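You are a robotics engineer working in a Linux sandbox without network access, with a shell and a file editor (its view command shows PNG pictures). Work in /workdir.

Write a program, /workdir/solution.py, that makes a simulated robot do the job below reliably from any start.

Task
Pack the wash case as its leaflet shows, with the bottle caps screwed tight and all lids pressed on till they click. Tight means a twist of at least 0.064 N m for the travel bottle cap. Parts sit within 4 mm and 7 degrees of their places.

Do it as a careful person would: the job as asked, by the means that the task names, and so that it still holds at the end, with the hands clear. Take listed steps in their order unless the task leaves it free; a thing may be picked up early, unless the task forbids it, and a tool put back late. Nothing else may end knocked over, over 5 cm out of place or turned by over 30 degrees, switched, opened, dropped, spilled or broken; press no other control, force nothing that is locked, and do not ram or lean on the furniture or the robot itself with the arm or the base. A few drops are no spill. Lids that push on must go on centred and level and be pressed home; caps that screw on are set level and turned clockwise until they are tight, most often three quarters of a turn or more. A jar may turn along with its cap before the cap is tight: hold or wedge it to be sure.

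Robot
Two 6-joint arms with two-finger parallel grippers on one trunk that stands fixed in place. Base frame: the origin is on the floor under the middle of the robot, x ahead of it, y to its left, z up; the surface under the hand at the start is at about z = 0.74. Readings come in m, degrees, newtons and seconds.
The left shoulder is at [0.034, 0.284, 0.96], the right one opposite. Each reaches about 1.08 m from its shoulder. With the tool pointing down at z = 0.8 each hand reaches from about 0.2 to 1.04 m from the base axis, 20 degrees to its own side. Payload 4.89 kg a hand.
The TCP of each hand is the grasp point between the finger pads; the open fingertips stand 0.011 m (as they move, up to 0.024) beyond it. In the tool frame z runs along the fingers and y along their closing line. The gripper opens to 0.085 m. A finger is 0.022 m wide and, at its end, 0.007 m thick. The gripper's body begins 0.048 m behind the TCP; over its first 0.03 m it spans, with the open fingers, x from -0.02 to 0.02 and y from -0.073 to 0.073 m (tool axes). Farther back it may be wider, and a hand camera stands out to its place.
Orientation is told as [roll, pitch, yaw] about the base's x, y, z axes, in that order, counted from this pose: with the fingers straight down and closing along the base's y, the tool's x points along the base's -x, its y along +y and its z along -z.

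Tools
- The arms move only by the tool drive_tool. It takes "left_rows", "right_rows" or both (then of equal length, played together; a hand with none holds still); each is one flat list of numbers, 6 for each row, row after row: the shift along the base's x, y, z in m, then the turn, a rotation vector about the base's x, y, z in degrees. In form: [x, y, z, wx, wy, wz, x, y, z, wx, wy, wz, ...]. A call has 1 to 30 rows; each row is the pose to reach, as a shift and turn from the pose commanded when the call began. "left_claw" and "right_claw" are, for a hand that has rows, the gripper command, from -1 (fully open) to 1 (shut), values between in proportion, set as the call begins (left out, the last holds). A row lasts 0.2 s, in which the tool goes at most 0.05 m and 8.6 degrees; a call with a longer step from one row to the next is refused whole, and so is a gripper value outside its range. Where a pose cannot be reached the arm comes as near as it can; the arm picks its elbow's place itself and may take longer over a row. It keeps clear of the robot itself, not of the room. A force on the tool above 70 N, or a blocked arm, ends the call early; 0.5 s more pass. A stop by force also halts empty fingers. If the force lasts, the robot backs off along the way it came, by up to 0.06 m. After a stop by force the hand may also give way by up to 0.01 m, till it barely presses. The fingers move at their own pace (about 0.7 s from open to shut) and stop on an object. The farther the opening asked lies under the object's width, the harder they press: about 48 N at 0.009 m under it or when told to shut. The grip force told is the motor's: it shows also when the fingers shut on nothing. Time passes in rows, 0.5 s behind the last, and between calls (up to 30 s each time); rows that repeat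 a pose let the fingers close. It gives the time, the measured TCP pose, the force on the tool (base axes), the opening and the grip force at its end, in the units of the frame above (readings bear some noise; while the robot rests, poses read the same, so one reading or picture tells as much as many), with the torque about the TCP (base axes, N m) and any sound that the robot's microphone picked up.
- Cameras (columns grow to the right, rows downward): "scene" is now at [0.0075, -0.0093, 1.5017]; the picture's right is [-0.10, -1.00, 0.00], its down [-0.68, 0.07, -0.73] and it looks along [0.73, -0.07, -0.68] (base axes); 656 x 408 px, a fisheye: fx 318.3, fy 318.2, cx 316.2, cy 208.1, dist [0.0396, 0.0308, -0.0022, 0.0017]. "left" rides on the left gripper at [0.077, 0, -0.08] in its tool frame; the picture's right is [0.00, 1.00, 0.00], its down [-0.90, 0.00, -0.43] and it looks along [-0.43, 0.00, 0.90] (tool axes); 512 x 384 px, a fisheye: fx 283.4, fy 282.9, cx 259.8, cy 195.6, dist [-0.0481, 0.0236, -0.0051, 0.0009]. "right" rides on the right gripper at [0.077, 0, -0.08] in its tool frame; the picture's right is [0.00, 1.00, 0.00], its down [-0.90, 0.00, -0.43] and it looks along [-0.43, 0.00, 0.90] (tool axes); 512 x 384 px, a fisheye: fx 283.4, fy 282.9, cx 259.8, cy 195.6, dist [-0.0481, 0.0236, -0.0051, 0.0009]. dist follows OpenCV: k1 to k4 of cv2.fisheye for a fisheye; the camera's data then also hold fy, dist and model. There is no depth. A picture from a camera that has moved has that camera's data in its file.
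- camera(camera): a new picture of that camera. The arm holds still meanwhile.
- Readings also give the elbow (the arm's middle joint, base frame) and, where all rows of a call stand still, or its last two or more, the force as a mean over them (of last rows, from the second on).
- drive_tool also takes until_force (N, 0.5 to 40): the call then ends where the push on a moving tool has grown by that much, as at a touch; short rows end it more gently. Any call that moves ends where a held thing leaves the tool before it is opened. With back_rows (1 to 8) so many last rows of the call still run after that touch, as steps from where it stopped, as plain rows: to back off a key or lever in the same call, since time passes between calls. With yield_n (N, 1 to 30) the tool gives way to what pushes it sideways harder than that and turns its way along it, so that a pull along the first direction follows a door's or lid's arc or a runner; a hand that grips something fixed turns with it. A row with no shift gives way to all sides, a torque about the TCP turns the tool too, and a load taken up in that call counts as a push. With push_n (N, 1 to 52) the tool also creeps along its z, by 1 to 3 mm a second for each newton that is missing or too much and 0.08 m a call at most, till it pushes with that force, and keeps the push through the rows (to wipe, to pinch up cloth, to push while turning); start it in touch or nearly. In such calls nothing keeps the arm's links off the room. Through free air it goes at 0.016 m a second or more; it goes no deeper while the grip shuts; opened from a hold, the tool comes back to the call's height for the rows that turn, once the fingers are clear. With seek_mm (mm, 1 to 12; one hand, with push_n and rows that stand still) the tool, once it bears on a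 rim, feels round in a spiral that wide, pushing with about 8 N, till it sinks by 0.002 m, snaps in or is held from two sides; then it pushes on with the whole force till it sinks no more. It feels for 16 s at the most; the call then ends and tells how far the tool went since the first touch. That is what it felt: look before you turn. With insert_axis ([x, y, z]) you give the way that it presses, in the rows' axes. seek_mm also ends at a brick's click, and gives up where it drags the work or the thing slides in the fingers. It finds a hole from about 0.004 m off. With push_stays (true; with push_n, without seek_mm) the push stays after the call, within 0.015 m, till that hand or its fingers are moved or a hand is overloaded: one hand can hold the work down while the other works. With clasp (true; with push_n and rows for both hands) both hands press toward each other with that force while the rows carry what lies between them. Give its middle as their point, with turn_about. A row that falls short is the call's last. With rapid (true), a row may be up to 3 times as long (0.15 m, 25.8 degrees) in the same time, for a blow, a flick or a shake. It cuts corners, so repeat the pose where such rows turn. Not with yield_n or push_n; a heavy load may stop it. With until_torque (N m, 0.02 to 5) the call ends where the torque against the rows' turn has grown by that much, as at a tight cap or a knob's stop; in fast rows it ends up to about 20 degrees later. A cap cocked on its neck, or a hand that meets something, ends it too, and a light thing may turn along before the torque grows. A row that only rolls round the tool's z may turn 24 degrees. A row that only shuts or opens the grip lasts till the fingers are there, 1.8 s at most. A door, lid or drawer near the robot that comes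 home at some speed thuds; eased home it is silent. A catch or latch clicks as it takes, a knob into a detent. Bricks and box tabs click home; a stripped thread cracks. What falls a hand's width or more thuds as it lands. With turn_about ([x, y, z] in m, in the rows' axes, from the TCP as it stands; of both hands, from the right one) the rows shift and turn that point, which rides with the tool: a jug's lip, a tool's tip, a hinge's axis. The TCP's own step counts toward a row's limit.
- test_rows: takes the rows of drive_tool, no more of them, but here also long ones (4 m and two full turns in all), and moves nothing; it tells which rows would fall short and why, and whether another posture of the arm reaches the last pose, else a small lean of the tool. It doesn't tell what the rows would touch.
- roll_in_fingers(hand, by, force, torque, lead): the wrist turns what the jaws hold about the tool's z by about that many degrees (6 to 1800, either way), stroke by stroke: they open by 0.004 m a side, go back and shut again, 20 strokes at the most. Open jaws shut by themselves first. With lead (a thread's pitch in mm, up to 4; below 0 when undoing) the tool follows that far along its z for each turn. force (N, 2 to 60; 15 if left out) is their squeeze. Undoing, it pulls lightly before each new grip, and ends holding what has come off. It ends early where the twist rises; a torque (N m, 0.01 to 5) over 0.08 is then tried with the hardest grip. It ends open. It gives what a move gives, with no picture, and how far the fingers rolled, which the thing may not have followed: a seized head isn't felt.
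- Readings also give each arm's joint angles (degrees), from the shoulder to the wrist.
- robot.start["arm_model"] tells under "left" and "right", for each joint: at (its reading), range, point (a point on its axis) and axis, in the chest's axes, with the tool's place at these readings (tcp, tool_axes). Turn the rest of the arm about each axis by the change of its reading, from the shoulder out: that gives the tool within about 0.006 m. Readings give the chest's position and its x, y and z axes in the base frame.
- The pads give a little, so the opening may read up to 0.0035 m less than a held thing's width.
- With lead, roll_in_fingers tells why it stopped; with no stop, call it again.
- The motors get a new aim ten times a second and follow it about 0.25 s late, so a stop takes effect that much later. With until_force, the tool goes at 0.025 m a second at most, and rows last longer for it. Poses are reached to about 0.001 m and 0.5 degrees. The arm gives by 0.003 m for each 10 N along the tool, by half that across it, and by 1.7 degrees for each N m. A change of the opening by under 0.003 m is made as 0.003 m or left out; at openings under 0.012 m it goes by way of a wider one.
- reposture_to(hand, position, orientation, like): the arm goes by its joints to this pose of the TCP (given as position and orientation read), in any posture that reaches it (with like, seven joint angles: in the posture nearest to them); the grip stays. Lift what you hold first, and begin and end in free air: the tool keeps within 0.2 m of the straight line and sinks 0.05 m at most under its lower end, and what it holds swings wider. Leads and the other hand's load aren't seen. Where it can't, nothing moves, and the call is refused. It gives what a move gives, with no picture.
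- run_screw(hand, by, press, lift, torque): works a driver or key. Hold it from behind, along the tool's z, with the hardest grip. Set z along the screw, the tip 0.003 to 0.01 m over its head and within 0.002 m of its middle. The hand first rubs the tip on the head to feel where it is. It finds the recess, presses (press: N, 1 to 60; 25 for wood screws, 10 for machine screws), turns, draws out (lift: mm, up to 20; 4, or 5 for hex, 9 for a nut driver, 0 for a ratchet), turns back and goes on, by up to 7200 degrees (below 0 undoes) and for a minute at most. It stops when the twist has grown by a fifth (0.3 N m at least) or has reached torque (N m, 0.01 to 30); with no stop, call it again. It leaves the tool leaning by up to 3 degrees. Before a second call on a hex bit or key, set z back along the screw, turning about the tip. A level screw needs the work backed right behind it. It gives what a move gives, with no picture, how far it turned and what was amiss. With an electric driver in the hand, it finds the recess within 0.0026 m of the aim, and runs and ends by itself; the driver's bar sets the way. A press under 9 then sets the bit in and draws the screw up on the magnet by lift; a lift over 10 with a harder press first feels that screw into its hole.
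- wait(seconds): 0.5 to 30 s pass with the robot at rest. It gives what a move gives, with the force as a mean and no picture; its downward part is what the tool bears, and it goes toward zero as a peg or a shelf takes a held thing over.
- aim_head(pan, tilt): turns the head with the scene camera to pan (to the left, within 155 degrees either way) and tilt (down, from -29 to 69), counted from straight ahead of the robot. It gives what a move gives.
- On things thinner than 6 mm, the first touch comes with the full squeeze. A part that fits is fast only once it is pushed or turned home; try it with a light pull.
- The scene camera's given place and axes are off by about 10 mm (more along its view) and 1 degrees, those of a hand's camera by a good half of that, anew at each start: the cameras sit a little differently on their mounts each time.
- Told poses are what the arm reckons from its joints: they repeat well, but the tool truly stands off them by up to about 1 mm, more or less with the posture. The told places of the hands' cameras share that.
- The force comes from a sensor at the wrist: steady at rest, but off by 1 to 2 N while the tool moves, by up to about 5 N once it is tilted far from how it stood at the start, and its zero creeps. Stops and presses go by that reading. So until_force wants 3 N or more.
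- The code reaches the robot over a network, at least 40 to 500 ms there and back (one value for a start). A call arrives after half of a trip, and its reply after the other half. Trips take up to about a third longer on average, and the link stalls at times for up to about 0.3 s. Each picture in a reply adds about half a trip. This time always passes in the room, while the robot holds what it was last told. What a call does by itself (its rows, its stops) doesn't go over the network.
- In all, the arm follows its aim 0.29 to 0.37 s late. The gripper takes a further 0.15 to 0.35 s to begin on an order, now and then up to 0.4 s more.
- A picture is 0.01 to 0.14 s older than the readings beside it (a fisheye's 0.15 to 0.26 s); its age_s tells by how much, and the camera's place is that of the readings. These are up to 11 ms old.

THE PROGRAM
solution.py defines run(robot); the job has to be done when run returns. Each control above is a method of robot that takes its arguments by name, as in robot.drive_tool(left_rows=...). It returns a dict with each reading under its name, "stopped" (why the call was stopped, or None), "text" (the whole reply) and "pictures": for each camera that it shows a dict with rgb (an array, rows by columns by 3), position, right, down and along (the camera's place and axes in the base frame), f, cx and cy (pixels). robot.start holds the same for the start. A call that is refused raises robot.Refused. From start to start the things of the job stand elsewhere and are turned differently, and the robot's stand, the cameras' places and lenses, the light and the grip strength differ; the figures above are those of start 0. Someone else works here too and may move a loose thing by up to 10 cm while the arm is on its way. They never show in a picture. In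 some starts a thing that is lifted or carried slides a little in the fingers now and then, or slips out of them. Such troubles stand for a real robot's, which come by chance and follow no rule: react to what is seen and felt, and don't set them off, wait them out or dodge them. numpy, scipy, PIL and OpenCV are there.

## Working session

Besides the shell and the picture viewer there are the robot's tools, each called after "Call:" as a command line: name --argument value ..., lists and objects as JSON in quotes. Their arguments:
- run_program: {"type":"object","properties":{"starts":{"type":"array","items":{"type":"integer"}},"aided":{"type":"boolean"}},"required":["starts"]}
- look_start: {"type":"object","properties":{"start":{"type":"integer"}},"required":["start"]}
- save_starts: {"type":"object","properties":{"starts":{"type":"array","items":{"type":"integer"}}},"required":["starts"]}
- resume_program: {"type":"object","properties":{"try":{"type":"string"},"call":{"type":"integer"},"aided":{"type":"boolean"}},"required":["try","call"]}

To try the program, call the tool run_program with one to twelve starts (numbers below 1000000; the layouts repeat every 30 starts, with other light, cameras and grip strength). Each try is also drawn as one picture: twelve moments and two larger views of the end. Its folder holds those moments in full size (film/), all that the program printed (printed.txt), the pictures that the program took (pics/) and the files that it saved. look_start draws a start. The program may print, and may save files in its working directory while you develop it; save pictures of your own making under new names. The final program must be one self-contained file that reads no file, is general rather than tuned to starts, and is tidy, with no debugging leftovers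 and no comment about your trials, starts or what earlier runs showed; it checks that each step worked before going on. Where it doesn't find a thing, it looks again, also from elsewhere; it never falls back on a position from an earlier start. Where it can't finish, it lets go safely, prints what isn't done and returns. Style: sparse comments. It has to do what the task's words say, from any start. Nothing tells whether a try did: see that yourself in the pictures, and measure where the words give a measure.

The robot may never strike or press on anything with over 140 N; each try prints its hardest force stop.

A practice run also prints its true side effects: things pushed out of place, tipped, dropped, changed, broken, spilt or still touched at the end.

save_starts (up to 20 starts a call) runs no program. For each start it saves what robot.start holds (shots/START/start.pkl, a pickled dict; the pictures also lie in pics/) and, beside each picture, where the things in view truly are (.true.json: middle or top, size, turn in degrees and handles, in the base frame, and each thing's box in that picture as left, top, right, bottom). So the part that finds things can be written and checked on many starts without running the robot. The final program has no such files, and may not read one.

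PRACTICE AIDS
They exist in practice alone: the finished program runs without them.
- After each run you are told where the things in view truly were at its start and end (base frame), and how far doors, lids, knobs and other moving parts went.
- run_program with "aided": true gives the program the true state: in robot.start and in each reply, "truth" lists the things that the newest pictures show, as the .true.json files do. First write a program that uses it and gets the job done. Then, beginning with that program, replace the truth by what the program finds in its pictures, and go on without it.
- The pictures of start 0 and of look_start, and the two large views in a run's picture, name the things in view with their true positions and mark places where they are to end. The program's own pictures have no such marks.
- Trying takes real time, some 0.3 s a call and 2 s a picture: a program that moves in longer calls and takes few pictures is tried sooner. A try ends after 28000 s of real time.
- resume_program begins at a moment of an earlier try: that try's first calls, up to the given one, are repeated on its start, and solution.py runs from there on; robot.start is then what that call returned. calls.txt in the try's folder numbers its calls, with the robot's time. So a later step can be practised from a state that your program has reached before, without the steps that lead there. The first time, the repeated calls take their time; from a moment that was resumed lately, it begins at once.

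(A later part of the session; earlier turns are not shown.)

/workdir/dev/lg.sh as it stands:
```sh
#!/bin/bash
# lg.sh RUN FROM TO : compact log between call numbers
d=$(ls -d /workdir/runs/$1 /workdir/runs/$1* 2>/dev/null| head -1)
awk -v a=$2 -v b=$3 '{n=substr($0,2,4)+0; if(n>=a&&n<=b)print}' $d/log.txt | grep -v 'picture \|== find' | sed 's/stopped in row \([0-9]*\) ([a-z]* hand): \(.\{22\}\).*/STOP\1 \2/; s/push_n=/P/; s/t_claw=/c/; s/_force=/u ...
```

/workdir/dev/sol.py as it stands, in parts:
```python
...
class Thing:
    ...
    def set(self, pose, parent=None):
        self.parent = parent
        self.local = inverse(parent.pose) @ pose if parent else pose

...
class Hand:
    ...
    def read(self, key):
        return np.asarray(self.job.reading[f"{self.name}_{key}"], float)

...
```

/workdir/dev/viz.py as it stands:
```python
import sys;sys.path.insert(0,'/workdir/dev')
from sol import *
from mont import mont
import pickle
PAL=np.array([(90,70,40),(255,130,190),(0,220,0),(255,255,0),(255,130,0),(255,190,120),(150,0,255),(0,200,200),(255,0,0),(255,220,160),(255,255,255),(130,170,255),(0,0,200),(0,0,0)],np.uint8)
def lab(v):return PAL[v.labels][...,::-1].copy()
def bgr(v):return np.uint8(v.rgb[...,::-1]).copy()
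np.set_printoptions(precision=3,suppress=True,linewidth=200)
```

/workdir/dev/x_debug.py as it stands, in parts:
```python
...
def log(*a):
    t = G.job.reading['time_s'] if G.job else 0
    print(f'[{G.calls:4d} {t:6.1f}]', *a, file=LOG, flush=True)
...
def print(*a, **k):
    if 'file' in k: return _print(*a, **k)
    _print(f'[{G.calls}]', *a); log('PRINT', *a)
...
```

View /workdir/runs/027_start19/film.png

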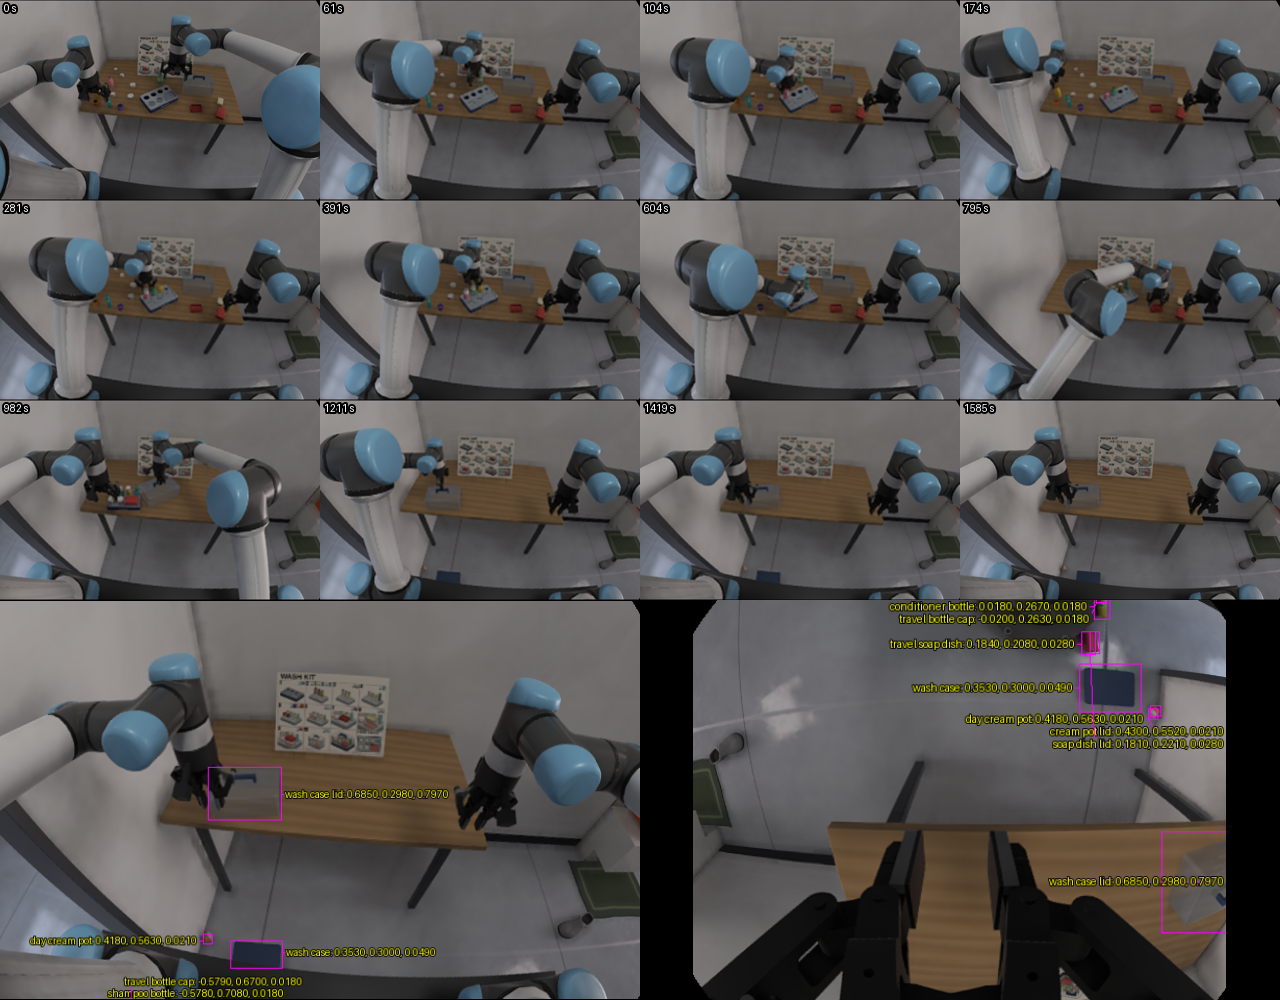

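```bash
cd /workdir/dev; grep -n "pack wash case lid" /workdir/runs/027_start19/log.txt; ./lg.sh 027_start19 440 500
```

```text
772:[ 446  928.4] ######## pack wash case lid cpu 34
440 fit wash case give6 119/123=0.93 move [0.14 -0.53 0.] [0. 0. -0.02]
440 errs wash case:[0.54 0.3 0. 0.04]
440 fit soap dish lid give0.7 60/62=0.90 move [0.49 0.96 0.] [0. 0. -0.41]
440 == press soap dish lid
441 r n17 d[-14.92 -11.43 12.03] w[0.57 6.76 -89.73] c1 -> p [729. 8.4 892.6] o [0.1 0. -52.1] F [1. -0.6 -0.3] T [0.1, 0.14, 0.0] g0.0/32 
442 fit wash case give6 45/99=0.43 move [-1. -1.34 0.] [0. 0. 0.09]
442 errs wash case:[0.54 0.3 0. 0.04]
443 r n13 d[0.03 0.15 -61.51] w[-0.02 0.02 -0.12] uf6 -> p [728.9 8.5 831.] o [0.1 0. -52.1] F [0.6 -0.7 1.1] T [0.1, 0.07, 0.01] g0.0/33 
444 r n9 d[0.06 0.12 -12.05] w[-0.02 0.02 -0.12] uf5 -> p [728.7 9.1 825.7] o [0.1 0. -52.6] F [-0.4 -0.7 2.2] T [0.1, -0.04, 0.01] g0.0/33 STOP8 the force on the tool 
445 r n6 d[0. 0. 0.] w[0. 0. 0.] P20 -> p [728.6 9.3 824.1] o [0.2 0.1 -52.5] F [-4.1 -3.6 20.6] T [0.09, 0.13, 0.02] g0.0/33 heard: snap
446 r n4 d[0. 0. 35.] w[-0. 0. 0.] -> p [728.7 9.3 849.3] o [0. 0.2 -52.6] F [0.7 -0.6 0.] T [0.08, 0.09, -0.01] g0.0/32 
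446 ######## pack wash case lid cpu 34
447 r n3 d[0. 0. 42.97] w[0. 0. -0.] -> p [728.6 9.2 891.9] o [0. 0.2 -52.6] F [1.5 -0.6 -0.2] T [0.09, 0.2, -0.01] g0.0/33 
448 r n7 d[-9.13 61.03 -0.26] w[-0.16 -0.12 0.64] c0.353 -> p [718.8 70.1 891.7] o [0. 0.2 -52.1] F [0.6 -1. 1.1] T [0.15, 0.07, -0.01] g28.2/0 
449 fit wash case give6 119/126=0.91 move [-0.17 -0.16 0.] [0. 0. 0.06]
449 errs wash case:[0.36 0.14 0. 0.1]
449 fit wash case give0.7 114/122=0.90 move [0.01 -0. 0.] [0. 0. -0.01]
449 == pick wash case lid right Hold(width=13.5, tips=94, yaw=0.0, aside=0.0, cost=0.0) angles [0. 0. 0.] cost 0.4
450 r n23 d[137.86 -260.46 0.06] w[0.03 -0.07 142.74] c0.353 -> p [857.6 -190.6 892.2] o [0.2 -0.2 90.7] F [0.7 0. 0.5] T [0.01, 0.09, -0.01] g28.2/0 
451 errs wash case:[0.37 0.14 0. 0.09]
452 r n1 d[0.29 -0.75 0.] w[-0.06 -0.06 0.07] -> p [857.7 -191.6 892.5] o [0.2 -0.3 90.7] F [0.3 0.3 0.2] T [-0.04, 0.03, -0.01] g28.2/0 
453 r n3 d[-0.03 0.15 -1.66] w[-0.09 -0.06 0.03] uf7 -> p [857.5 -190.7 890.1] o [-0.4 0.2 91.2] F [0.7 0. 0.6] T [0.0, 0.07, 0.0] g28.2/0 
454 errs wash case:[0.37 0.14 0. 0.09]
455 r n1 d[-0.01 -0.34 0.] w[0.06 0.12 -0.15] -> p [857.5 -191.8 890.1] o [0.2 -0.3 90.7] F [-0.2 -0.2 0.9] T [0.05, -0.05, 0.0] g28.2/0 
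456 r n9 d[0.02 0.15 -31.8] w[-0.09 -0.06 0.02] uf7 -> p [857.7 -191.8 858.4] o [0.2 -0.3 90.7] F [0.4 0. 1.6] T [0.0, 0.05, 0.0] g28.2/0 
457 errs wash case:[0.37 0.14 0. 0.09]
458 r n5 d[0. 0. 0.] w[0. 0. 0.] c1 -> p [857.6 -191.6 858.5] o [0.1 0.2 90.7] F [-0.5 0. 1.1] T [0.15, -0.13, 0.03] g14.1/43 
459 fit wash case lid give1.0 32/49=0.59 move [-0.1 0.14 0.] [0. 0. -0.11]
459 == place right
460 r n30 d[-138.59 261.86 46.05] w[-0.08 0.38 -142.63] -> p [718.2 71. 904.5] o [0. 0.5 -51.9] F [1.2 -0.2 -1.3] T [0.03, 0.17, -0.01] g14.1/42 
461 r n3 d[-0. -0. 0.49] w[-0. -0. 0.] -> p [718.3 70.9 904.9] o [0. 0.5 -51.8] F [1.2 -0.2 -1.4] T [0.02, 0.16, -0.01] g14.1/43 
462 errs wash case:[44.37 -218.86 0. 32.09] shampoo bottle:[1.05 -217.15 0.5] shower gel bottle:[27.42 -207.55 0.5] conditioner bottle:[54.47 -194.89 0.5] toothbrush tube:[80.12 -184.93 0.] day cream 
463 r n1 d[0.21 -0.15 0.] w[-0.05 -0.08 -0.02] -> p [718.3 70.9 904.9] o [0. 0.5 -51.8] F [1.2 -0.1 -1.4] T [0.02, 0.16, -0.02] g14.1/43 
464 r n4 d[0.21 -0.15 -8.45] w[-0.05 -0.08 -0.02] uf6 -> p [719.9 69.9 896.3] o [0. 0.5 -51.8] F [1.1 -0.6 -0.5] T [0.08, 0.15, 0.0] g14.1/43 
465 r n2 d[-0.27 0.15 -1.44] w[-0.05 -0.08 -0.02] -> p [718.6 70.9 894.8] o [0. 0.5 -51.8] F [1.6 -0.2 -0.4] T [0.04, 0.2, 0.0] g14.1/42 
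466 r n7 d[0.12 -0.15 -5.94] w[-0.05 -0.08 -0.02] -> p [718.9 70.6 889.6] o [0.2 -0.2 -51.8] F [0.6 -1.1 0.2] T [0.21, 0.07, -0.02] g14.1/42 
467 r n8 d[0. 0. -9.] w[0. 0. -0.] uf5 -> p [719.5 70.9 888.9] o [0.5 0.1 -51.6] F [0.7 -1.1 0.] T [0.32, 0.08, -0.01] g14.1/43 STOP4 the force on the tool 
467 LOWER wash case lid straight felt [-1. -0.9 0.6] height 5.4
468 r n5 d[0. 0. 16.] w[0. 0. 0.] -> p [719.5 70.6 904.5] o [0.3 0. -51.6] F [0.3 -0.4 -1.2] T [0.07, 0.02, -0.03] g14.1/43 
469 errs wash case:[44.37 -218.86 0. 32.09] shampoo bottle:[1.05 -217.15 0.5] shower gel bottle:[27.42 -207.55 0.5] conditioner bottle:[54.47 -194.89 0.5] toothbrush tube:[80.12 -184.93 0.] day cream 
470 r n1 d[7.54 -0.45 0.65] w[-0.3 2.5 -0.23] -> p [726.6 69.6 905.5] o [-1.9 1.3 -52.3] F [1.6 -0.2 -0.8] T [0.03, 0.2, -0.01] g14.1/43 
471 r n3 d[0.13 0.23 -4.52] w[0.06 -0.03 0.09] uf6 -> p [726.8 70.7 900.4] o [-1.9 1.3 -52.3] F [1. -0.2 -0.9] T [0.03, 0.13, 0.0] g14.1/43 
472 r n2 d[0.07 -0.1 -1.34] w[0.06 -0.03 0.12] -> p [727. 69.6 899.2] o [-1.9 1.3 -51.8] F [0.3 -0.4 -1.2] T [0.07, 0.04, -0.01] g14.1/43 
473 r n7 d[0.01 0.23 -4.93] w[0.06 -0.03 -0.03] -> p [726.9 70.7 894.7] o [-1.9 1.3 -51.8] F [0.6 -0.4 -0.8] T [0.05, 0.08, 0.0] g14.1/43 
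474 r n7 d[-5.33 0.65 0.] w[0. 0. 0.] -> p [721.2 71.4 894.1] o [-1.9 1.3 -51.8] F [0.8 -0.5 -1.1] T [0.1, 0.09, -0.03] g14.1/42 
475 r n8 d[-4.53 -0.38 -5.43] w[0.18 -2.15 -0.] -> p [716.5 70.7 889.3] o [0. 0.2 -51.8] F [-0.3 -0.8 -0.2] T [0.2, -0.01, -0.01] g14.1/43 
476 r n8 d[0.56 -0.07 -9.] w[0. 0. -0.] uf5 -> p [717.1 70.8 888.4] o [0.3 0.5 -51.7] F [0.6 -0.1 -0.2] T [0.21, 0.07, -0.01] g14.1/42 STOP4 the force on the tool 
476 LOWER wash case lid corner felt [-0.6 -0.4 1.] height 4.9
477 r n5 d[0. 0. 16.] w[0. 0. -0.] -> p [717.1 70.6 904.3] o [0. 0.1 -52.1] F [0.6 -0.7 -1.7] T [0.1, 0.1, -0.02] g14.1/43 
478 errs wash case:[44.37 -218.86 0. 32.09] shampoo bottle:[1.05 -217.15 0.5] shower gel bottle:[27.42 -207.55 0.5] conditioner bottle:[54.47 -194.89 0.5] toothbrush tube:[80.12 -184.93 0.] day cream 
479 r n1 d[-6.14 -0.29 1.03] w[-0.03 -2.17 -0.03] -> p [711.1 69.6 905.1] o [1.8 -1.1 -52.2] F [1.1 -0.5 -1.4] T [0.07, 0.17, -0.03] g13.4/43 
480 r n3 d[-0.04 0.25 -4.41] w[0.05 -0. 0.07] uf6 -> p [710.9 70.8 900.8] o [1.8 -1. -52.2] F [1. -0.3 -1.] T [0.06, 0.15, -0.01] g13.4/43 
481 r n2 d[0.02 -0.11 -1.47] w[0.02 -0.02 0.09] -> p [710.8 70.8 899.] o [1.8 -1. -51.7] F [0.6 -0.4 -0.5] T [0.05, 0.09, 0.0] g13.4/43 
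482 r n7 d[0.05 -0.11 -4.88] w[0.02 -0.02 -0.06] -> p [710.9 70.3 894.3] o [1.8 -1. -51.7] F [0.7 -0.3 -1.1] T [0.06, 0.1, 0.0] g13.4/42 
483 r n7 d[5.33 -0.65 0.] w[0. 0. 0.] -> p [716.4 70.2 894.1] o [1.8 -1. -51.7] F [0.2 -0.9 -1.4] T [0.13, 0.03, -0.02] g13.4/43 
484 r n8 d[4.53 0.38 -5.4] w[-0.18 2.15 0.] -> p [721.1 70. 889.1] o [-0.1 0.3 -51.6] F [0.2 -0.3 -0.2] T [0.09, 0.0, -0.01] g13.4/43 
485 r n8 d[-0.56 0.07 -9.] w[0. 0. -0.] uf5 -> p [720.5 70. 888.4] o [0.2 0.5 -51.6] F [1.2 -1.5 1.2] T [0.26, 0.09, -0.05] g13.4/43 STOP4 the force on the tool 
485 LOWER wash case lid corner felt [-0.4 0.1 0.3] height 4.9
486 r n5 d[0. 0. 16.] w[0. 0. 0.] -> p [720.4 70.3 904.3] o [-0.1 0.1 -51.6] F [0.3 0.1 -1.7] T [-0.01, 0.04, -0.03] g13.4/43 
487 errs wash case:[44.37 -218.86 0. 32.09] shampoo bottle:[1.05 -217.15 0.5] shower gel bottle:[27.42 -207.55 0.5] conditioner bottle:[54.47 -194.89 0.5] toothbrush tube:[80.12 -184.93 0.] day cream 
488 r n1 d[-1.72 -0.44 0.] w[-0.15 -0.1 -0.28] -> p [718.5 70.1 903.9] o [-0.1 0.1 -52.1] F [0.8 -0.1 -0.7] T [0.02, 0.13, -0.02] g13.4/44 
489 r n4 d[0.08 -0.13 -7.73] w[0.06 -0.03 0.07] uf6 -> p [719. 69.2 896.3] o [-0.1 0.1 -52.1] F [-0.1 -0.4 -1.1] T [0.08, -0.02, -0.01] g13.4/43 
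490 r n2 d[-0.07 0.14 -1.44] w[0.06 -0.03 0.07] -> p [718.9 69.3 894.6] o [-0.1 0.1 -52.1] F [0.3 -0.8 -0.6] T [0.12, 0.03, 0.0] g13.4/44 
491 r n7 d[-0.04 0.11 -5.88] w[0.06 -0.03 0.07] -> p [719.2 69.5 888.8] o [-0.1 0.2 -52.1] F [1. -1. 0.1] T [0.21, 0.18, 0.01] g13.4/43 
492 r n8 d[0. 0. -9.] w[0. 0. -0.] uf5 -> p [719.4 69.2 888.2] o [0.2 0.4 -51.9] F [0.5 -0.3 0.2] T [0.16, 0.06, -0.01] g13.4/43 STOP4 the force on the tool 
492 LOWER wash case lid straight felt [0.7 -0.2 0.7] height 4.7
493 r n5 d[0. 0. 16.] w[0. 0. 0.] -> p [719.3 69.6 903.7] o [-0.1 0. -51.9] F [1.2 -0.2 -1.8] T [0.03, 0.16, -0.03] g13.4/42 
494 errs wash case:[44.37 -218.86 0. 32.09] shampoo bottle:[1.05 -217.15 0.5] shower gel bottle:[27.42 -207.55 0.5] conditioner bottle:[54.47 -194.89 0.5] toothbrush tube:[80.12 -184.93 0.] day cream 
495 r n1 d[-2.25 -6.73 1.37] w[1.97 -0.73 -0.02] -> p [716.8 62.8 905.1] o [1.9 1.1 -51.9] F [0.9 0. -1.] T [0.0, 0.13, -0.02] g13.4/43 
496 r n3 d[0.1 -0.06 -4.4] w[0.07 0.05 0.05] uf6 -> p [716.9 63. 900.5] o [1.8 1.1 -51.9] F [0.3 -0.5 -1.2] T [0.06, 0.05, 0.0] g13.4/43 
497 r n2 d[0.07 -0.12 -1.37] w[0.09 0.03 0.01] -> p [716.9 63. 899.6] o [1.9 1.1 -51.9] F [0.5 -0.6 -1.1] T [0.07, 0.07, 0.0] g13.4/43 
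498 r n7 d[0.07 -0.12 -5.05] w[0.07 0.05 0.01] -> p [717.3 62.7 894.4] o [1.8 1.1 -51.9] F [1.4 0.1 -0.7] T [-0.02, 0.21, -0.01] g13.4/43 
499 r n7 d[0.65 5.33 0.] w[0. 0. 0.] -> p [718. 68.2 894.4] o [1.9 1.1 -51.9] F [1.5 -0.2 -1.4] T [0.03, 0.22, 0.0] g13.4/43 
500 r n8 d[1.45 4.31 -5.42] w[-2.04 0.69 -0.] -> p [719.4 72.4 888.7] o [0.1 0.2 -52.] F [1.1 -0.2 -0.7] T [0.05, 0.14, -0.01] g13.4/42 
```

```bash
cd /workdir/dev; ./lg.sh 027_start19 555 700 | grep -v "^[0-9]* [lr] n[0-9] " | cut -c1-170 | head -90; python3 show.py 027_start19 449 462 569 607 2>&1 | tail -1; ls /workdir/runs/027_start19/v | tail -60 | tr '\n' ' '
```

```text
560 LOWER wash case lid corner felt [0.1 -0.1 0.6] height 4.7
561 == set_down right 
562 r n29 d[7.46 -286.31 -33.52] w[-0.05 0.06 51.93] -> p [726.2 -217.3 869.8] o [-0.3 0. -0.2] F [1.3 0.2 -1.3] T [-0.01, 0.19, -0.02] g13.4/43 
563 errs wash case:[44.37 -219.86 0. 32.09] shampoo bottle:[1.05 -217.15 0.5] shower gel bottle:[27.42 -207.55 0.5] conditioner bottle:[54.47 -194.89 0.5] toothbrush tube
564 r n12 d[-0. 0.03 -17.79] w[0.12 0.06 0.07] uf5 -> p [726.3 -217.5 862.6] o [-0.2 -0.2 -0.3] F [0.5 -0.2 -0.1] T [0.06, 0.03, -0.02] g13.4/43 STOP8 the force on the to
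567 errs wash case:[44.37 -219.86 0. 32.09] shampoo bottle:[1.05 -217.15 0.5] shower gel bottle:[27.42 -207.55 0.5] conditioner bottle:[54.47 -194.89 0.5] toothbrush tube
567 PRINT the wash case lid does not go in; trying again
568 r n16 d[-6.84 287.61 -0.58] w[0.22 -0.09 -51.61] c0.353 -> p [719.6 69.7 891.8] o [0. 0.2 -51.4] F [0.7 -0.5 0.7] T [0.08, 0.09, -0.01] g28.2/0 
569 fit wash case give6 4/144=0.03 move [-0.83 -2.06 0.] [0. 0. -0.12]
569 errs wash case:LOST
569 PRINT the wash case has moved; trying again
570 r n16 d[10. 7.61 90.62] w[-0.01 -0.07 88.38] -> p [729.1 77.4 982.5] o [0.4 0.3 36.8] F [0.7 0. 0.7] T [0.0, 0.11, -0.01] g28.2/0 
571 errs wash case:[-0.25 -0.79 0. -0.19] soap dish:[-0.82 -2.38 0.25 -0.33]
572 r n19 d[-309.34 -347.55 47.5] w[-0.09 -0.13 -36.68] -> p [419.7 -269.7 1029.7] o [0.2 0. 0.] F [0.6 0.8 0.1] T [-0.11, 0.1, -0.03] g28.2/0 
573 l n19 d[254.3 22.51 -135.69] w[-15.01 13.56 94.94] c0.353 -> p [674.8 292.7 894.3] o [-0.2 18. 95.6] F [0.7 1. 1.] T [-0.12, 0.14, -0.01] g27.2/0 
574 fit wash case give6 89/97=0.87 move [-0.2 0.44 0.] [0. 0. 0.11]
574 errs wash case:[-0.45 -0.35 0. -0.08]
574 fit wash case give0.7 90/97=0.88 move [0.01 -0.03 0.] [0. 0. -0.01]
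574 == pick wash case lid left Hold(width=13.5, tips=94, yaw=0.0, aside=0.0, cost=0.0) angles [180. 18. 0.] cost 3.1
575 l n23 d[27.46 -286.73 -0.02] w[0.05 0.01 -166.15] c0.353 -> p [702.1 5.7 893.9] o [-0.4 18. -70.5] F [1.1 0.3 0.6] T [-0.06, 0.15, 0.02] g27.2/0 
576 l n17 d[21.35 -222.88 -0.03] w[-0.02 -0.02 -109.62] c0.353 -> p [723.2 -216.8 894.2] o [0. 17.9 -179.9] F [0.6 1.2 1.5] T [-0.17, 0.18, -0.03] g27.2/0 
577 errs wash case:[-0.43 -0.38 0. -0.09]
580 errs wash case:[-0.43 -0.38 0. -0.09]
583 errs wash case:[-0.43 -0.38 0. -0.09]
585 fit wash case lid give1.0 31/48=0.58 move [-0. 0.07 0.] [0. -0. -0.11]
585 == place left
586 l n24 d[-6.32 264.9 12.13] w[0.03 -0. 165.72] -> p [718.8 47.5 873.2] o [0.1 18.1 -14.4] F [1.7 -0.4 -0.7] T [0.06, 0.2, -0.03] g14.1/43 
587 l n27 d[-44.55 245.13 34.48] w[-0.01 0.01 110.65] -> p [673.6 292.8 907.3] o [-0.2 18.2 96.1] F [0.4 1.6 -0.4] T [-0.16, 0.11, 0.0] g14.4/43 heard: thud, thud, thud, 
588 errs wash case:[322.57 -10.38 708. 0.91] shampoo bottle:[625.6 -305.31 768.5] shower gel bottle:[381.1 -67.07 771.5] conditioner bottle:[702.27 -1.43 758.5] toothbrus
593 LOWER wash case lid straight felt [0.2 -0.1 -0.6] height -3.4
596 errs wash case:[321.57 -10.38 708. 1.91] shampoo bottle:[1277.6 -342.31 771.5] shower gel bottle:[381.1 -67.07 771.5] conditioner bottle:[692.27 -3.43 771.5] toothbru
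596 fit wash case lid give0.7 40/90=0.42 move [-1.28 0.01 0.] [0. 0. 1.48]
596 == press wash case lid
597 l n25 d[0.11 -0.82 -2.19] w[5.36 -23.35 -164.18] c1 -> p [674.2 292.4 917.1] o [0.1 1.3 -69.6] F [1. 0.1 0.9] T [-0.01, 0.16, -0.01] g0.0/30 
599 errs wash case:[321.57 -10.38 708. 1.91] shampoo bottle:[1277.6 -342.31 771.5] shower gel bottle:[381.1 -67.07 771.5] conditioner bottle:[692.27 -3.43 771.5] toothbru
607 PRINT the wash case lid does not click home; taking it off again
607 == stage wash case lid
607 == pick wash case lid left Hold(width=13.5, tips=94, yaw=0.0, aside=0.0, cost=0.0) angles [0. 0. 0.] cost 0.4
610 errs wash case:[321.57 -10.38 708. 1.91] shampoo bottle:[1277.6 -342.31 771.5] shower gel bottle:[381.1 -67.07 771.5] conditioner bottle:[692.27 -3.43 771.5] toothbru
613 errs wash case:[321.57 -10.38 708. 1.91] shampoo bottle:[1277.6 -342.31 771.5] shower gel bottle:[381.1 -67.07 771.5] conditioner bottle:[692.27 -3.43 771.5] toothbru
616 errs wash case:[321.57 -10.38 708. 1.91] shampoo bottle:[1277.6 -342.31 771.5] shower gel bottle:[381.1 -67.07 771.5] conditioner bottle:[692.27 -3.43 771.5] toothbru
618 PRINT the fingers did not take the wash case lid as meant; trying again
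620 l n16 d[12.3 -2.78 195.71] w[-0.01 -0.1 72.16] -> p [686.9 287.2 1087.2] o [0. -0.2 -11.9] F [0.9 0.6 0.8] T [-0.08, 0.15, -0.01] g28.2/0 
621 fit wash case give6 65/175=0.36 move [-6.23 -5.15 0.] [0. 0. 2.09]
621 errs wash case:[321.57 -10.38 708. 1.91] shampoo bottle:[1277.6 -342.31 771.5] shower gel bottle:[381.1 -67.07 771.5] conditioner bottle:[692.27 -3.43 771.5] toothbru
622 l n10 d[60.72 100.29 -134.52] w[0.01 0.06 9.24] -> p [747.8 386.9 953.3] o [0.2 -0.2 -2.8] F [0.6 0.6 0.9] T [-0.08, 0.09, -0.01] g28.2/0 
623 fit wash case give6 74/131=0.54 move [8.51 8.08 0.] [0. 0. 1.82]
623 errs wash case:[330.08 -2.3 708. 3.73] shampoo bottle:[1283.68 -333.48 771.5] shower gel bottle:[388.83 -58.06 771.5] conditioner bottle:[701.59 5.79 771.5] toothbrus
624 l n12 d[209.33 17.3 -0.52] w[1.11 -7.88 -17.95] -> p [957.1 404.4 952.2] o [2.7 -7.5 -20.7] F [0.5 0.4 1.4] T [-0.07, 0.12, 0.0] g28.2/0 
625 errs wash case:[330.08 -2.3 708. 3.73] shampoo bottle:[1283.68 -333.48 771.5] shower gel bottle:[388.83 -58.06 771.5] conditioner bottle:[701.59 5.79 771.5] toothbrus
626 l n16 d[-210.04 -352.45 0.54] w[0.63 7.97 -7.51] -> p [747.1 51.9 952.9] o [0.1 -0.1 -28.3] F [1.1 0.3 1.2] T [-0.04, 0.19, -0.01] g28.2/0 
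627 errs wash case:[330.08 -2.3 708. 3.73] shampoo bottle:[1283.68 -333.48 771.5] shower gel bottle:[388.83 -58.06 771.5] conditioner bottle:[701.59 5.79 771.5] toothbrus
628 l n16 d[-327. 218. 77.03] w[-0.02 0.04 28.21] -> p [420.3 270. 1029.7] o [0.3 -0.1 0.2] F [1.5 0.1 1.] T [-0.01, 0.23, -0.01] g28.2/0 
629 r n15 d[329.11 0.55 -76.92] w[-0.06 -0.01 12.33] -> p [749. -269.7 953.2] o [0.1 0. 12.1] F [0.8 0.6 0.6] T [-0.09, 0.11, -0.03] g28.2/0 
630 errs wash case:[330.08 -2.3 708. 3.73] shampoo bottle:[1283.68 -333.48 771.5] shower gel bottle:[388.83 -58.06 771.5] conditioner bottle:[701.59 5.79 771.5] toothbrus
631 r n11 d[210.75 -4.7 -0.39] w[1.46 -7.87 -3.05] -> p [959.9 -274.1 952.6] o [0.1 -7.9 9.3] F [1.4 0.1 0.1] T [-0.02, 0.2, -0.03] g28.2/0 
632 errs wash case:[330.08 -2.3 708. 3.73] shampoo bottle:[1283.68 -333.48 771.5] shower gel bottle:[388.83 -58.06 771.5] conditioner bottle:[701.59 5.79 771.5] toothbrus
633 r n20 d[-539.81 4.15 77.35] w[-0.67 7.95 -9.22] -> p [419.4 -270.3 1029.7] o [-0.1 -0.2 0.2] F [1.3 0.4 -0.5] T [-0.05, 0.18, -0.02] g28.2/0 
634 l n22 d[300.85 136.49 -125.75] w[-0.08 -0.08 127.22] -> p [720.7 406.6 904.8] o [-0.1 -0.2 127.3] F [0.6 0.8 1.] T [-0.11, 0.11, 0.0] g28.2/0 
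635 fit wash case give6 42/112=0.36 move [-6.72 8.94 0.] [0. 0. -0.01]
635 errs wash case:[330.08 -2.3 708. 3.73] shampoo bottle:[1283.68 -333.48 771.5] shower gel bottle:[388.83 -58.06 771.5] conditioner bottle:[701.59 5.79 771.5] toothbrus
636 l n23 d[-20.93 -60.28 -10.05] w[-0.02 0.08 -169.26] c0.353 -> p [700.1 346.4 894.3] o [0.1 0. -42.] F [1.6 0.3 1.2] T [-0.05, 0.26, 0.0] g28.2/0 
638 errs wash case:[330.08 -2.3 708. 3.73] shampoo bottle:[1283.68 -333.48 771.5] shower gel bottle:[388.83 -58.06 771.5] conditioner bottle:[701.59 5.79 771.5] toothbrus
638 == pick wash case lid left Hold(width=13.5, tips=94, yaw=0.0, aside=0.0, cost=0.0) angles [0. 0. 0.] cost 0.4
639 l n22 d[-10.67 -5.14 -0.11] w[-0.08 -0.04 163.91] c0.353 -> p [672.3 292.5 891.7] o [0.2 -0.1 81.5] F [1. 0.5 1.8] T [-0.07, 0.16, 0.0] g28.2/0 
641 errs wash case:[330.08 -2.3 708. 3.73] shampoo bottle:[1283.68 -333.48 771.5] shower gel bottle:[388.83 -58.06 771.5] conditioner bottle:[701.59 5.79 771.5] toothbrus
644 errs wash case:[330.08 -2.3 708. 3.73] shampoo bottle:[1283.68 -333.48 771.5] shower gel bottle:[388.83 -58.06 771.5] conditioner bottle:[701.59 5.79 771.5] toothbrus
647 errs wash case:[330.08 -2.3 708. 3.73] shampoo bottle:[1283.68 -333.48 771.5] shower gel bottle:[388.83 -58.06 771.5] conditioner bottle:[701.59 5.79 771.5] toothbrus
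649 fit wash case lid give1.0 40/46=0.78 move [0.06 -0.26 0.] [0. -0. -0.14]
649 == place left
650 l n26 d[10.52 8.35 37.28] w[0.39 0.01 -164.15] -> p [683. 298. 895.9] o [0.2 0. -66.4] F [1.5 0.3 -0.5] T [-0.05, 0.23, -0.01] g14.1/44 
652 errs wash case:[330.08 -2.3 708. 3.73] shampoo bottle:[1283.68 -333.48 771.5] shower gel bottle:[388.83 -58.06 771.5] conditioner bottle:[701.59 5.79 771.5] toothbrus
657 LOWER wash case lid straight felt [-0.5 -0.2 0.2] height -3.3
660 errs wash case:[330.08 -2.3 708. 3.73] shampoo bottle:[1283.68 -333.48 771.5] shower gel bottle:[388.83 -58.06 771.5] conditioner bottle:[701.59 5.79 771.5] toothbrus
660 fit wash case lid give0.7 33/90=0.35 move [1.02 0.4 0.] [0. 0. 1.03]
660 == press wash case lid
662 errs wash case:[330.08 -2.3 708. 3.73] shampoo bottle:[1283.68 -333.48 771.5] shower gel bottle:[388.83 -58.06 771.5] conditioner bottle:[701.59 5.79 771.5] toothbrus
670 PRINT the wash case lid does not click home; taking it off again
670 == stage wash case lid
670 == pick wash case lid left Hold(width=13.5, tips=94, yaw=0.0, aside=0.0, cost=0.0) angles [0. 0. 0.] cost 0.4
673 errs wash case:[330.08 -2.3 708. 3.73] shampoo bottle:[1283.68 -333.48 771.5] shower gel bottle:[388.83 -58.06 771.5] conditioner bottle:[701.59 5.79 771.5] toothbrus
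676 errs wash case:[330.08 -2.3 708. 3.73] shampoo bottle:[1283.68 -333.48 771.5] shower gel bottle:[388.83 -58.06 771.5] conditioner bottle:[701.59 5.79 771.5] toothbrus
679 errs wash case:[330.08 -2.3 708. 3.73] shampoo bottle:[1283.68 -333.48 771.5] shower gel bottle:[388.83 -58.06 771.5] conditioner bottle:[701.59 5.79 771.5] toothbrus
681 PRINT the fingers did not take the wash case lid as meant; trying again
683 l n16 d[12.32 -2.51 195.75] w[-0.02 0.02 71.19] -> p [694.6 295. 1087.3] o [0.1 -0.1 -11.2] F [1.2 0.6 0.7] T [-0.1, 0.17, 0.0] g28.2/0 
684 fit wash case give6 61/150=0.39 move [-1.89 -5.66 0.] [0. 0. 1.73]
684 errs wash case:[330.08 -2.3 708. 3.73] shampoo bottle:[1283.68 -333.48 771.5] shower gel bottle:[388.83 -58.06 771.5] conditioner bottle:[701.59 5.79 771.5] toothbrus
685 l n12 d[52.42 92.17 -134.55] w[-0.03 0.03 8.42] -> p [747.7 387.1 952.3] o [-0.2 0.2 -2.5] F [1.1 0.3 1.6] T [-0.07, 0.18, 0.01] g28.2/0 
686 fit wash case give6 43/160=0.26 move [-6.14 6.36 0.] [0. 0. 1.52]
686 errs wash case:[330.08 -2.3 708. 3.73] shampoo bottle:[1283.68 -333.48 771.5] shower gel bottle:[388.83 -58.06 771.5] conditioner bottle:[701.59 5.79 771.5] toothbrus
FileNotFoundError: [Errno 2] No such file or directory: '/workdir/runs/027_start19/v/0607.pkl'
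0613.pkl 0616.pkl 0621.pkl 0623.pkl 0625.pkl 0627.pkl 0630.pkl 0632.pkl 0635.pkl 0638.pkl 0641.pkl 0644.pkl 0647.pkl 0649.pkl 0652.pkl 0660.pkl 0662.pkl 0673.pkl 0676.pkl 0679.pkl 0684.pkl 0686.pkl 0688.pkl 0690.pkl 0693.pkl 0695.pkl 0698.pkl 0700.pkl 0702.pkl 0704.pkl 0706.pkl 0709.pkl 0711.pkl 0714.pkl 0716.pkl 0718.pkl 0721.pkl 0723.pkl 0726.pkl 0728.pkl 0730.pkl 0732.pkl 0735.pkl 0737.pkl 0740.pkl 0742.pkl 0744.pkl 0747.pkl 0749.pkl 0752.pkl 0754.pkl 0756.pkl 0758.pkl 0761.pkl 0763.pkl 0766.pkl 0768.pkl 0770.pkl 0773.pkl 0775.pkl 
```

```bash
cd /workdir/dev; cat t11.py; cat r1.py; cat data.py; head -30 fake.py; python3 show.py 027_start19 449 462 026_start10 $(grep -A30 "pack wash case lid" /workdir/runs/026_start10/log.txt | grep -A8 "== place" | grep picture | head -2 | sed 's/^\[ *\([0-9]*\).*/\1/') 2>&1 | tail -1
```

```text
# planner on all layouts from the truth
from t9 import *
from fake import Fake
from reach import things
tables=pickle.load(open('tables.pkl','rb'))
def setup(n):
    job=Job(Fake(n));w=job.world;P=job.robot.start['pictures'];V=[View(p) for p in P.values()]
    w.table=shifted(find_table(V),(.012,0,0));w.leaflet=find_leaflet(V,w.table)
    T=list(things(n))
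    for t in w.things:
        u=[u for u in T if u['name']==tname(t)][0];T.remove(u);t.set(upright(*u['centre'][:2],TABLE,u['yaw']))
    return job
if __name__=='__main__':
  for n in map(int,sys.argv[1:]):
    job=setup(n);s='';t0=time.time()
    for part in job.parts:
        p=plan_transfer(job.hands,part,job.homes(part))
        if p is None:s+=f' {part.name}:NONE'
        else:
            s+=f" {p.hand.name[0]}{tool_angles(p.grasp)[1]:.0f}({p.cost:.0f})"
            for h in job.hands:h.parked=h is not p.hand
        part.set(lifted(part.home,part.seat.loose*MM*bool(part.seat.fasten)),part.host)
        if part.seat.fasten=='screw':
            q=plan_stroke(job.hands,part);s+='[NONE]' if q is None else f"[{q[0].name[0]}{tool_angles(q[1])[1]:.0f}:{q[2]}]"
        if part.seat.fasten=='press':
            q=plan_press(job.hands,part);s+='[NONE]' if q is None else f"[{q[0].name[0]}{tool_angles(q[1])[1]:.0f}]"
        part.set(part.home,part.host)
    print(n,s.replace('-0(','0(').replace('-0:','0:').replace('-0]','0]'),round(time.time()-t0))
# routes offline, from post-grip pictures
from show import *
import sys
def case(r,n):
    job,h,v=get(r,n)
    name=[l for l in open(rundir(r)+'/log.txt') if '== pick' in l and int(l[1:5])<n][-1].split('pick ')[1].split(' '+h.name)[0]
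    part=thing(job,name);w=part.kind.holds[0];part.hold=w;part.set(part.pose,h)
    goal,c=best_placing(h,part,w,part.local,job.homes(part),LEEWAY)
    goal=lifted(goal,(part.seat.rim-part.seat.loose+11)*MM)@inverse(part.local)
    t=time.time()
    try:way=h.route(goal)
    except Trouble as e:print(r,n,e);return None
    t=time.time()-t
    rows=np.array(rows_along(way,.016));foot=put(rows,h.load_points())[...,2].min(1)-TABLE
    cr=job.world.crowding(h,rows,h.opening,h.load_points(),margin=4*MM)
    print(r,n,name,f'{t:.1f}s rows {len(rows)} foot mean {foot.mean()*1e3:.0f} max {foot.max()*1e3:.0f} crowd {cr.max():.1f}',np.round(foot[::2]*1e3).astype(int))
    g=plan_grid(upright(.8,0,0),(.7,1.15),.0025,TABLE)[::-1,::-1];im=np.uint8(np.clip((job.world.relief(0)(g)-TABLE)*2000+30*(job.world.edge_gap(g)>0)+40*(job.world.room_gap(g+.03*UP)<0),0,255));im=cv2.cvtColor(im,cv2.COLOR_GRAY2BGR)
    for p,f in zip(rows@part.local,foot):
        c=(int((.575-p[1,3])/.0025),int((1.15-p[0,3])/.0025));cv2.circle(im,c,2,(0,int(max(0,255-f*2200)),int(min(255,f*3000))),-1)
    return im
if __name__=='__main__':
    ims=[]
    for r in sys.argv[1:]:
        ns=[int(l[1:5]) for l in open(rundir(r)+'/log.txt') if 'give1.0' in l]
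        ims+=[case(r,n) for n in sorted(set(ns))[:16]]
    save([i for i in ims if i is not None][:12],3)
from viz import *
import glob
class H:
    def __init__(s,name):s.name=name;s.side=1 if name=='left' else -1;s.mount=frame((.077,0,-.08),(-20.0,-20.0,88.37));s.calibrated=False
def load(n):
    f=sorted(glob.glob(f'/workdir/runs/*_start{n}/survey.pkl'))[-1]
    d=pickle.load(open(f,'rb'));hands={k:H(k) for k in('left','right')};views=[]
    truth={}
    for v in d['views']:
        h=hands[v['hand']];h.pose=v['tool'];h.opening=v['opening']
        w=View(v['pic'],h);w.tag=v['tag'];views.append(w)
        for t in v['truth']:truth[(t['name'],tuple(t['centre']))]=t
    return d,hands,views,list(truth.values())
def draw(img,view,kind,pose,col=(0,255,0),s=2):
    p,_=outline(view,kind,pose,200)
    for x,y in view.project(p):cv2.circle(img,(int(round((x+.5)*s-.5)),int(round((y+.5)*s-.5))),0,col,-1)
def big(v,s=2):return cv2.resize(bgr(v),None,fx=s,fy=s,interpolation=cv2.INTER_CUBIC)
def edges(v,kind,p,mask,s=5,size=330,floor=0,gain=1.4,reach=3):
    c=v.project(put(p,kind.seen[0].middle[None]*.5+UP*kind.height*.35)[0]);M=np.array([[s,0,size/2-s*c[0]],[0,s,size/2-s*c[1]]])
    im=cv2.warpAffine(np.uint8(np.clip(bgr(v)*gain*(1-.3*mask[...,None]),0,255)),M,(size,size),flags=cv2.INTER_CUBIC)
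    q,dd=outline(v,kind,p,90);ok=q[:,2]>floor;q,nn,e=trace(v,v.where(kind.colour),mask,q[ok],dd[ok],reach)
    if len(q):
      for a,b in zip(v.project(q),e):
        cv2.circle(im,tuple(int(round(x)) for x in (a-c)*s+size/2),1,(0,255,0) if np.isfinite(b[0]) else (255,0,0),-1)
        if np.isfinite(b[0]):cv2.circle(im,tuple(int(round(x)) for x in (b-c)*s+size/2),1,(0,0,255),-1)
    return im
from viz import *
class Fake:
    class Refused(Exception):pass
    def __init__(s,n):
        s.start=pickle.load(open(f'/workdir/shots/{n}/start.pkl','rb'));s.r=dict(s.start,stopped=None,text='');s.calls=0
    def drive_tool(s,**k):
        s.r=dict(s.r);s.calls+=1
        for h in('left','right'):
            if h+'_rows' in k:
                R=np.reshape(k[h+'_rows'],(-1,6));assert len(R)<=30
                p=tool_pose(s.r[h+'_position'],*s.r[h+'_orientation'][::-1]);q=p
                for r in R:
                    n=frame(p[:3,3]+r[:3],r[3:])@shifted(p,-p[:3,3]);assert norm(n[:3,3]-q[:3,3])<=.05 and norm(turn_between(q,n))<=8.6,(norm(n[:3,3]-q[:3,3]),norm(turn_between(q,n)));q=n
                s.r[h+'_position']=q[:3,3];s.r[h+'_orientation']=tool_angles(q)[::-1];s.r['time_s']+=.2*len(R)+.5
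                if h+'_claw' in k:s.r[h+'_grip_width']=(1-k[h+'_claw'])/2*.085
        return s.r
    def camera(s,camera):return s.start
```

View /workdir/pics/m.png

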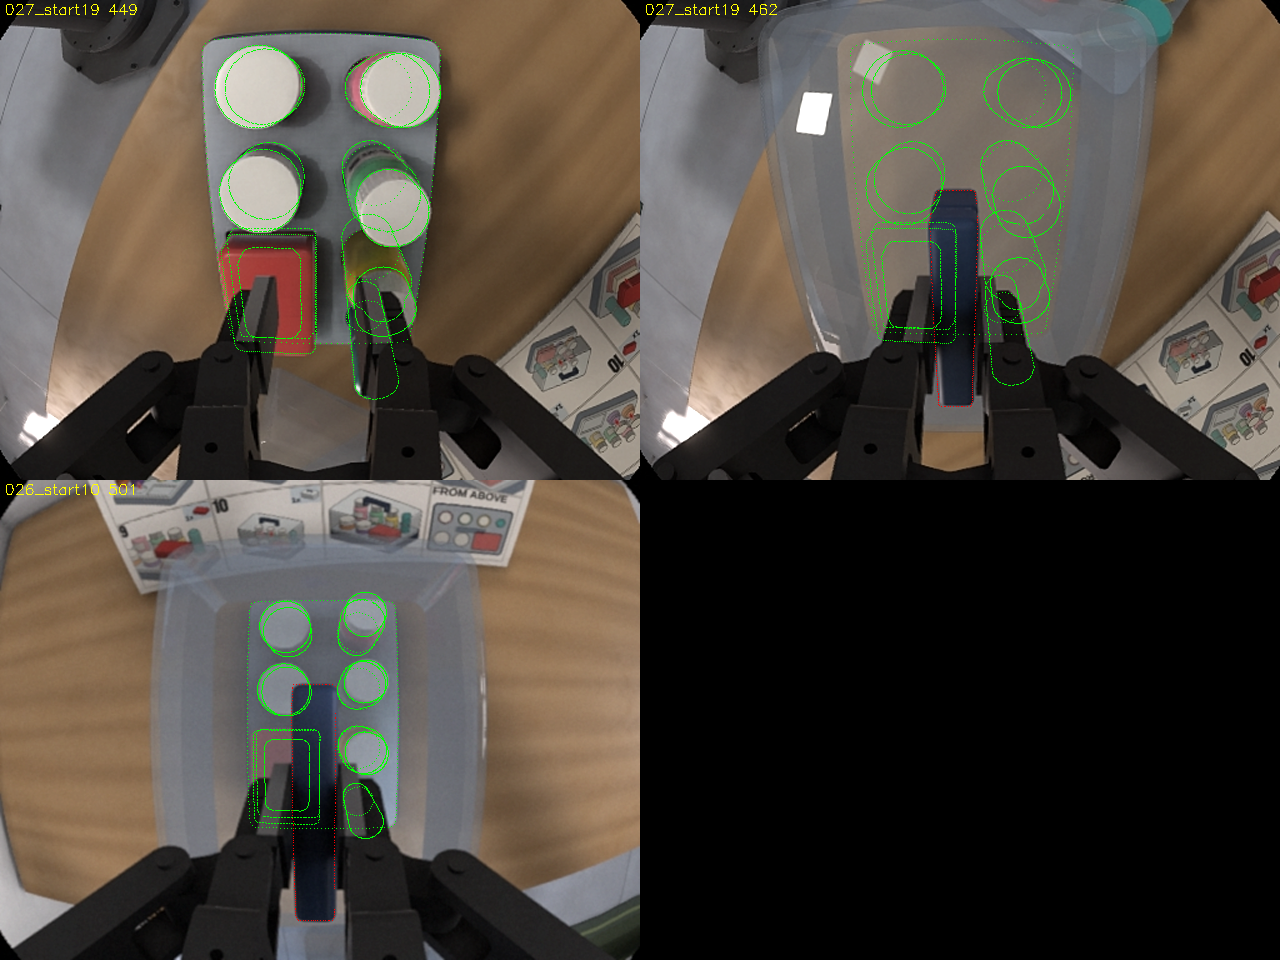

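```bash
cd /workdir/dev; cat > mv.py <<'E'
import sys,glob,re,numpy as np
for d in sorted(glob.glob('/workdir/runs/0[12]*_start*')):
    try:L=open(d+'/log.txt').read().split('\n')
    except: continue
    cur='';seen=set();out=[]
    for l in L:
        if '######## pack' in l:cur=l.split('pack ')[1].split(' cpu')[0]
        if 'has moved' in l or 'in the way' in l:out.append(f'{l[1:5]} [{cur}] '+l.split('PRINT')[1].split(';')[0])
        if ' errs ' in l:
            for name,v in re.findall(r"([a-z' ]+):\[([^\]]*)\]",l.split('errs')[1]):
                e=np.array(v.split(),float)
                if np.hypot(*e[:2])>12 and name not in seen:seen.add(name);out.append(f'{l[1:5]} [{cur}]{name} off {np.hypot(*e[:2]):.0f}')
    if out:print(d.split('/')[-1],' | '.join(out[:5]))
E
python3 mv.py
```

```text
020_start2  329 [soap dish] soap off 16 |  349 [soap]  the soap has moved
020_start4   97 [conditioner bottle] conditioner bottle off 14
020_start8  274 [day cream pot's lid]  the day cream pot's lid has moved
022_start3  587 [wash case lid] wash case lid off 32 |  603 [wash case lid] wash case off 16 |  603 [wash case lid] shampoo bottle off 16 |  603 [wash case lid] shower gel bottle off 15 |  603 [wash case lid] conditioner bottle off 16
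024_start3  449 [soap dish lid] conditioner bottle's cap off 51
026_start10  221 [conditioner bottle's cap]  the conditioner bottle's cap has moved
026_start13  263 [day cream pot]  the day cream pot has moved
026_start16  398 [soap dish]  the soap dish has moved
026_start17  265 [day cream pot] shampoo bottle's cap off 53
026_start18  282 [night cream pot]  the night cream pot has moved
027_start19  462 [wash case lid] wash case off 223 |  462 [wash case lid] shampoo bottle off 217 |  462 [wash case lid] shower gel bottle off 209 |  462 [wash case lid] conditioner bottle off 202 |  462 [wash case lid] toothbrush tube off 202
```

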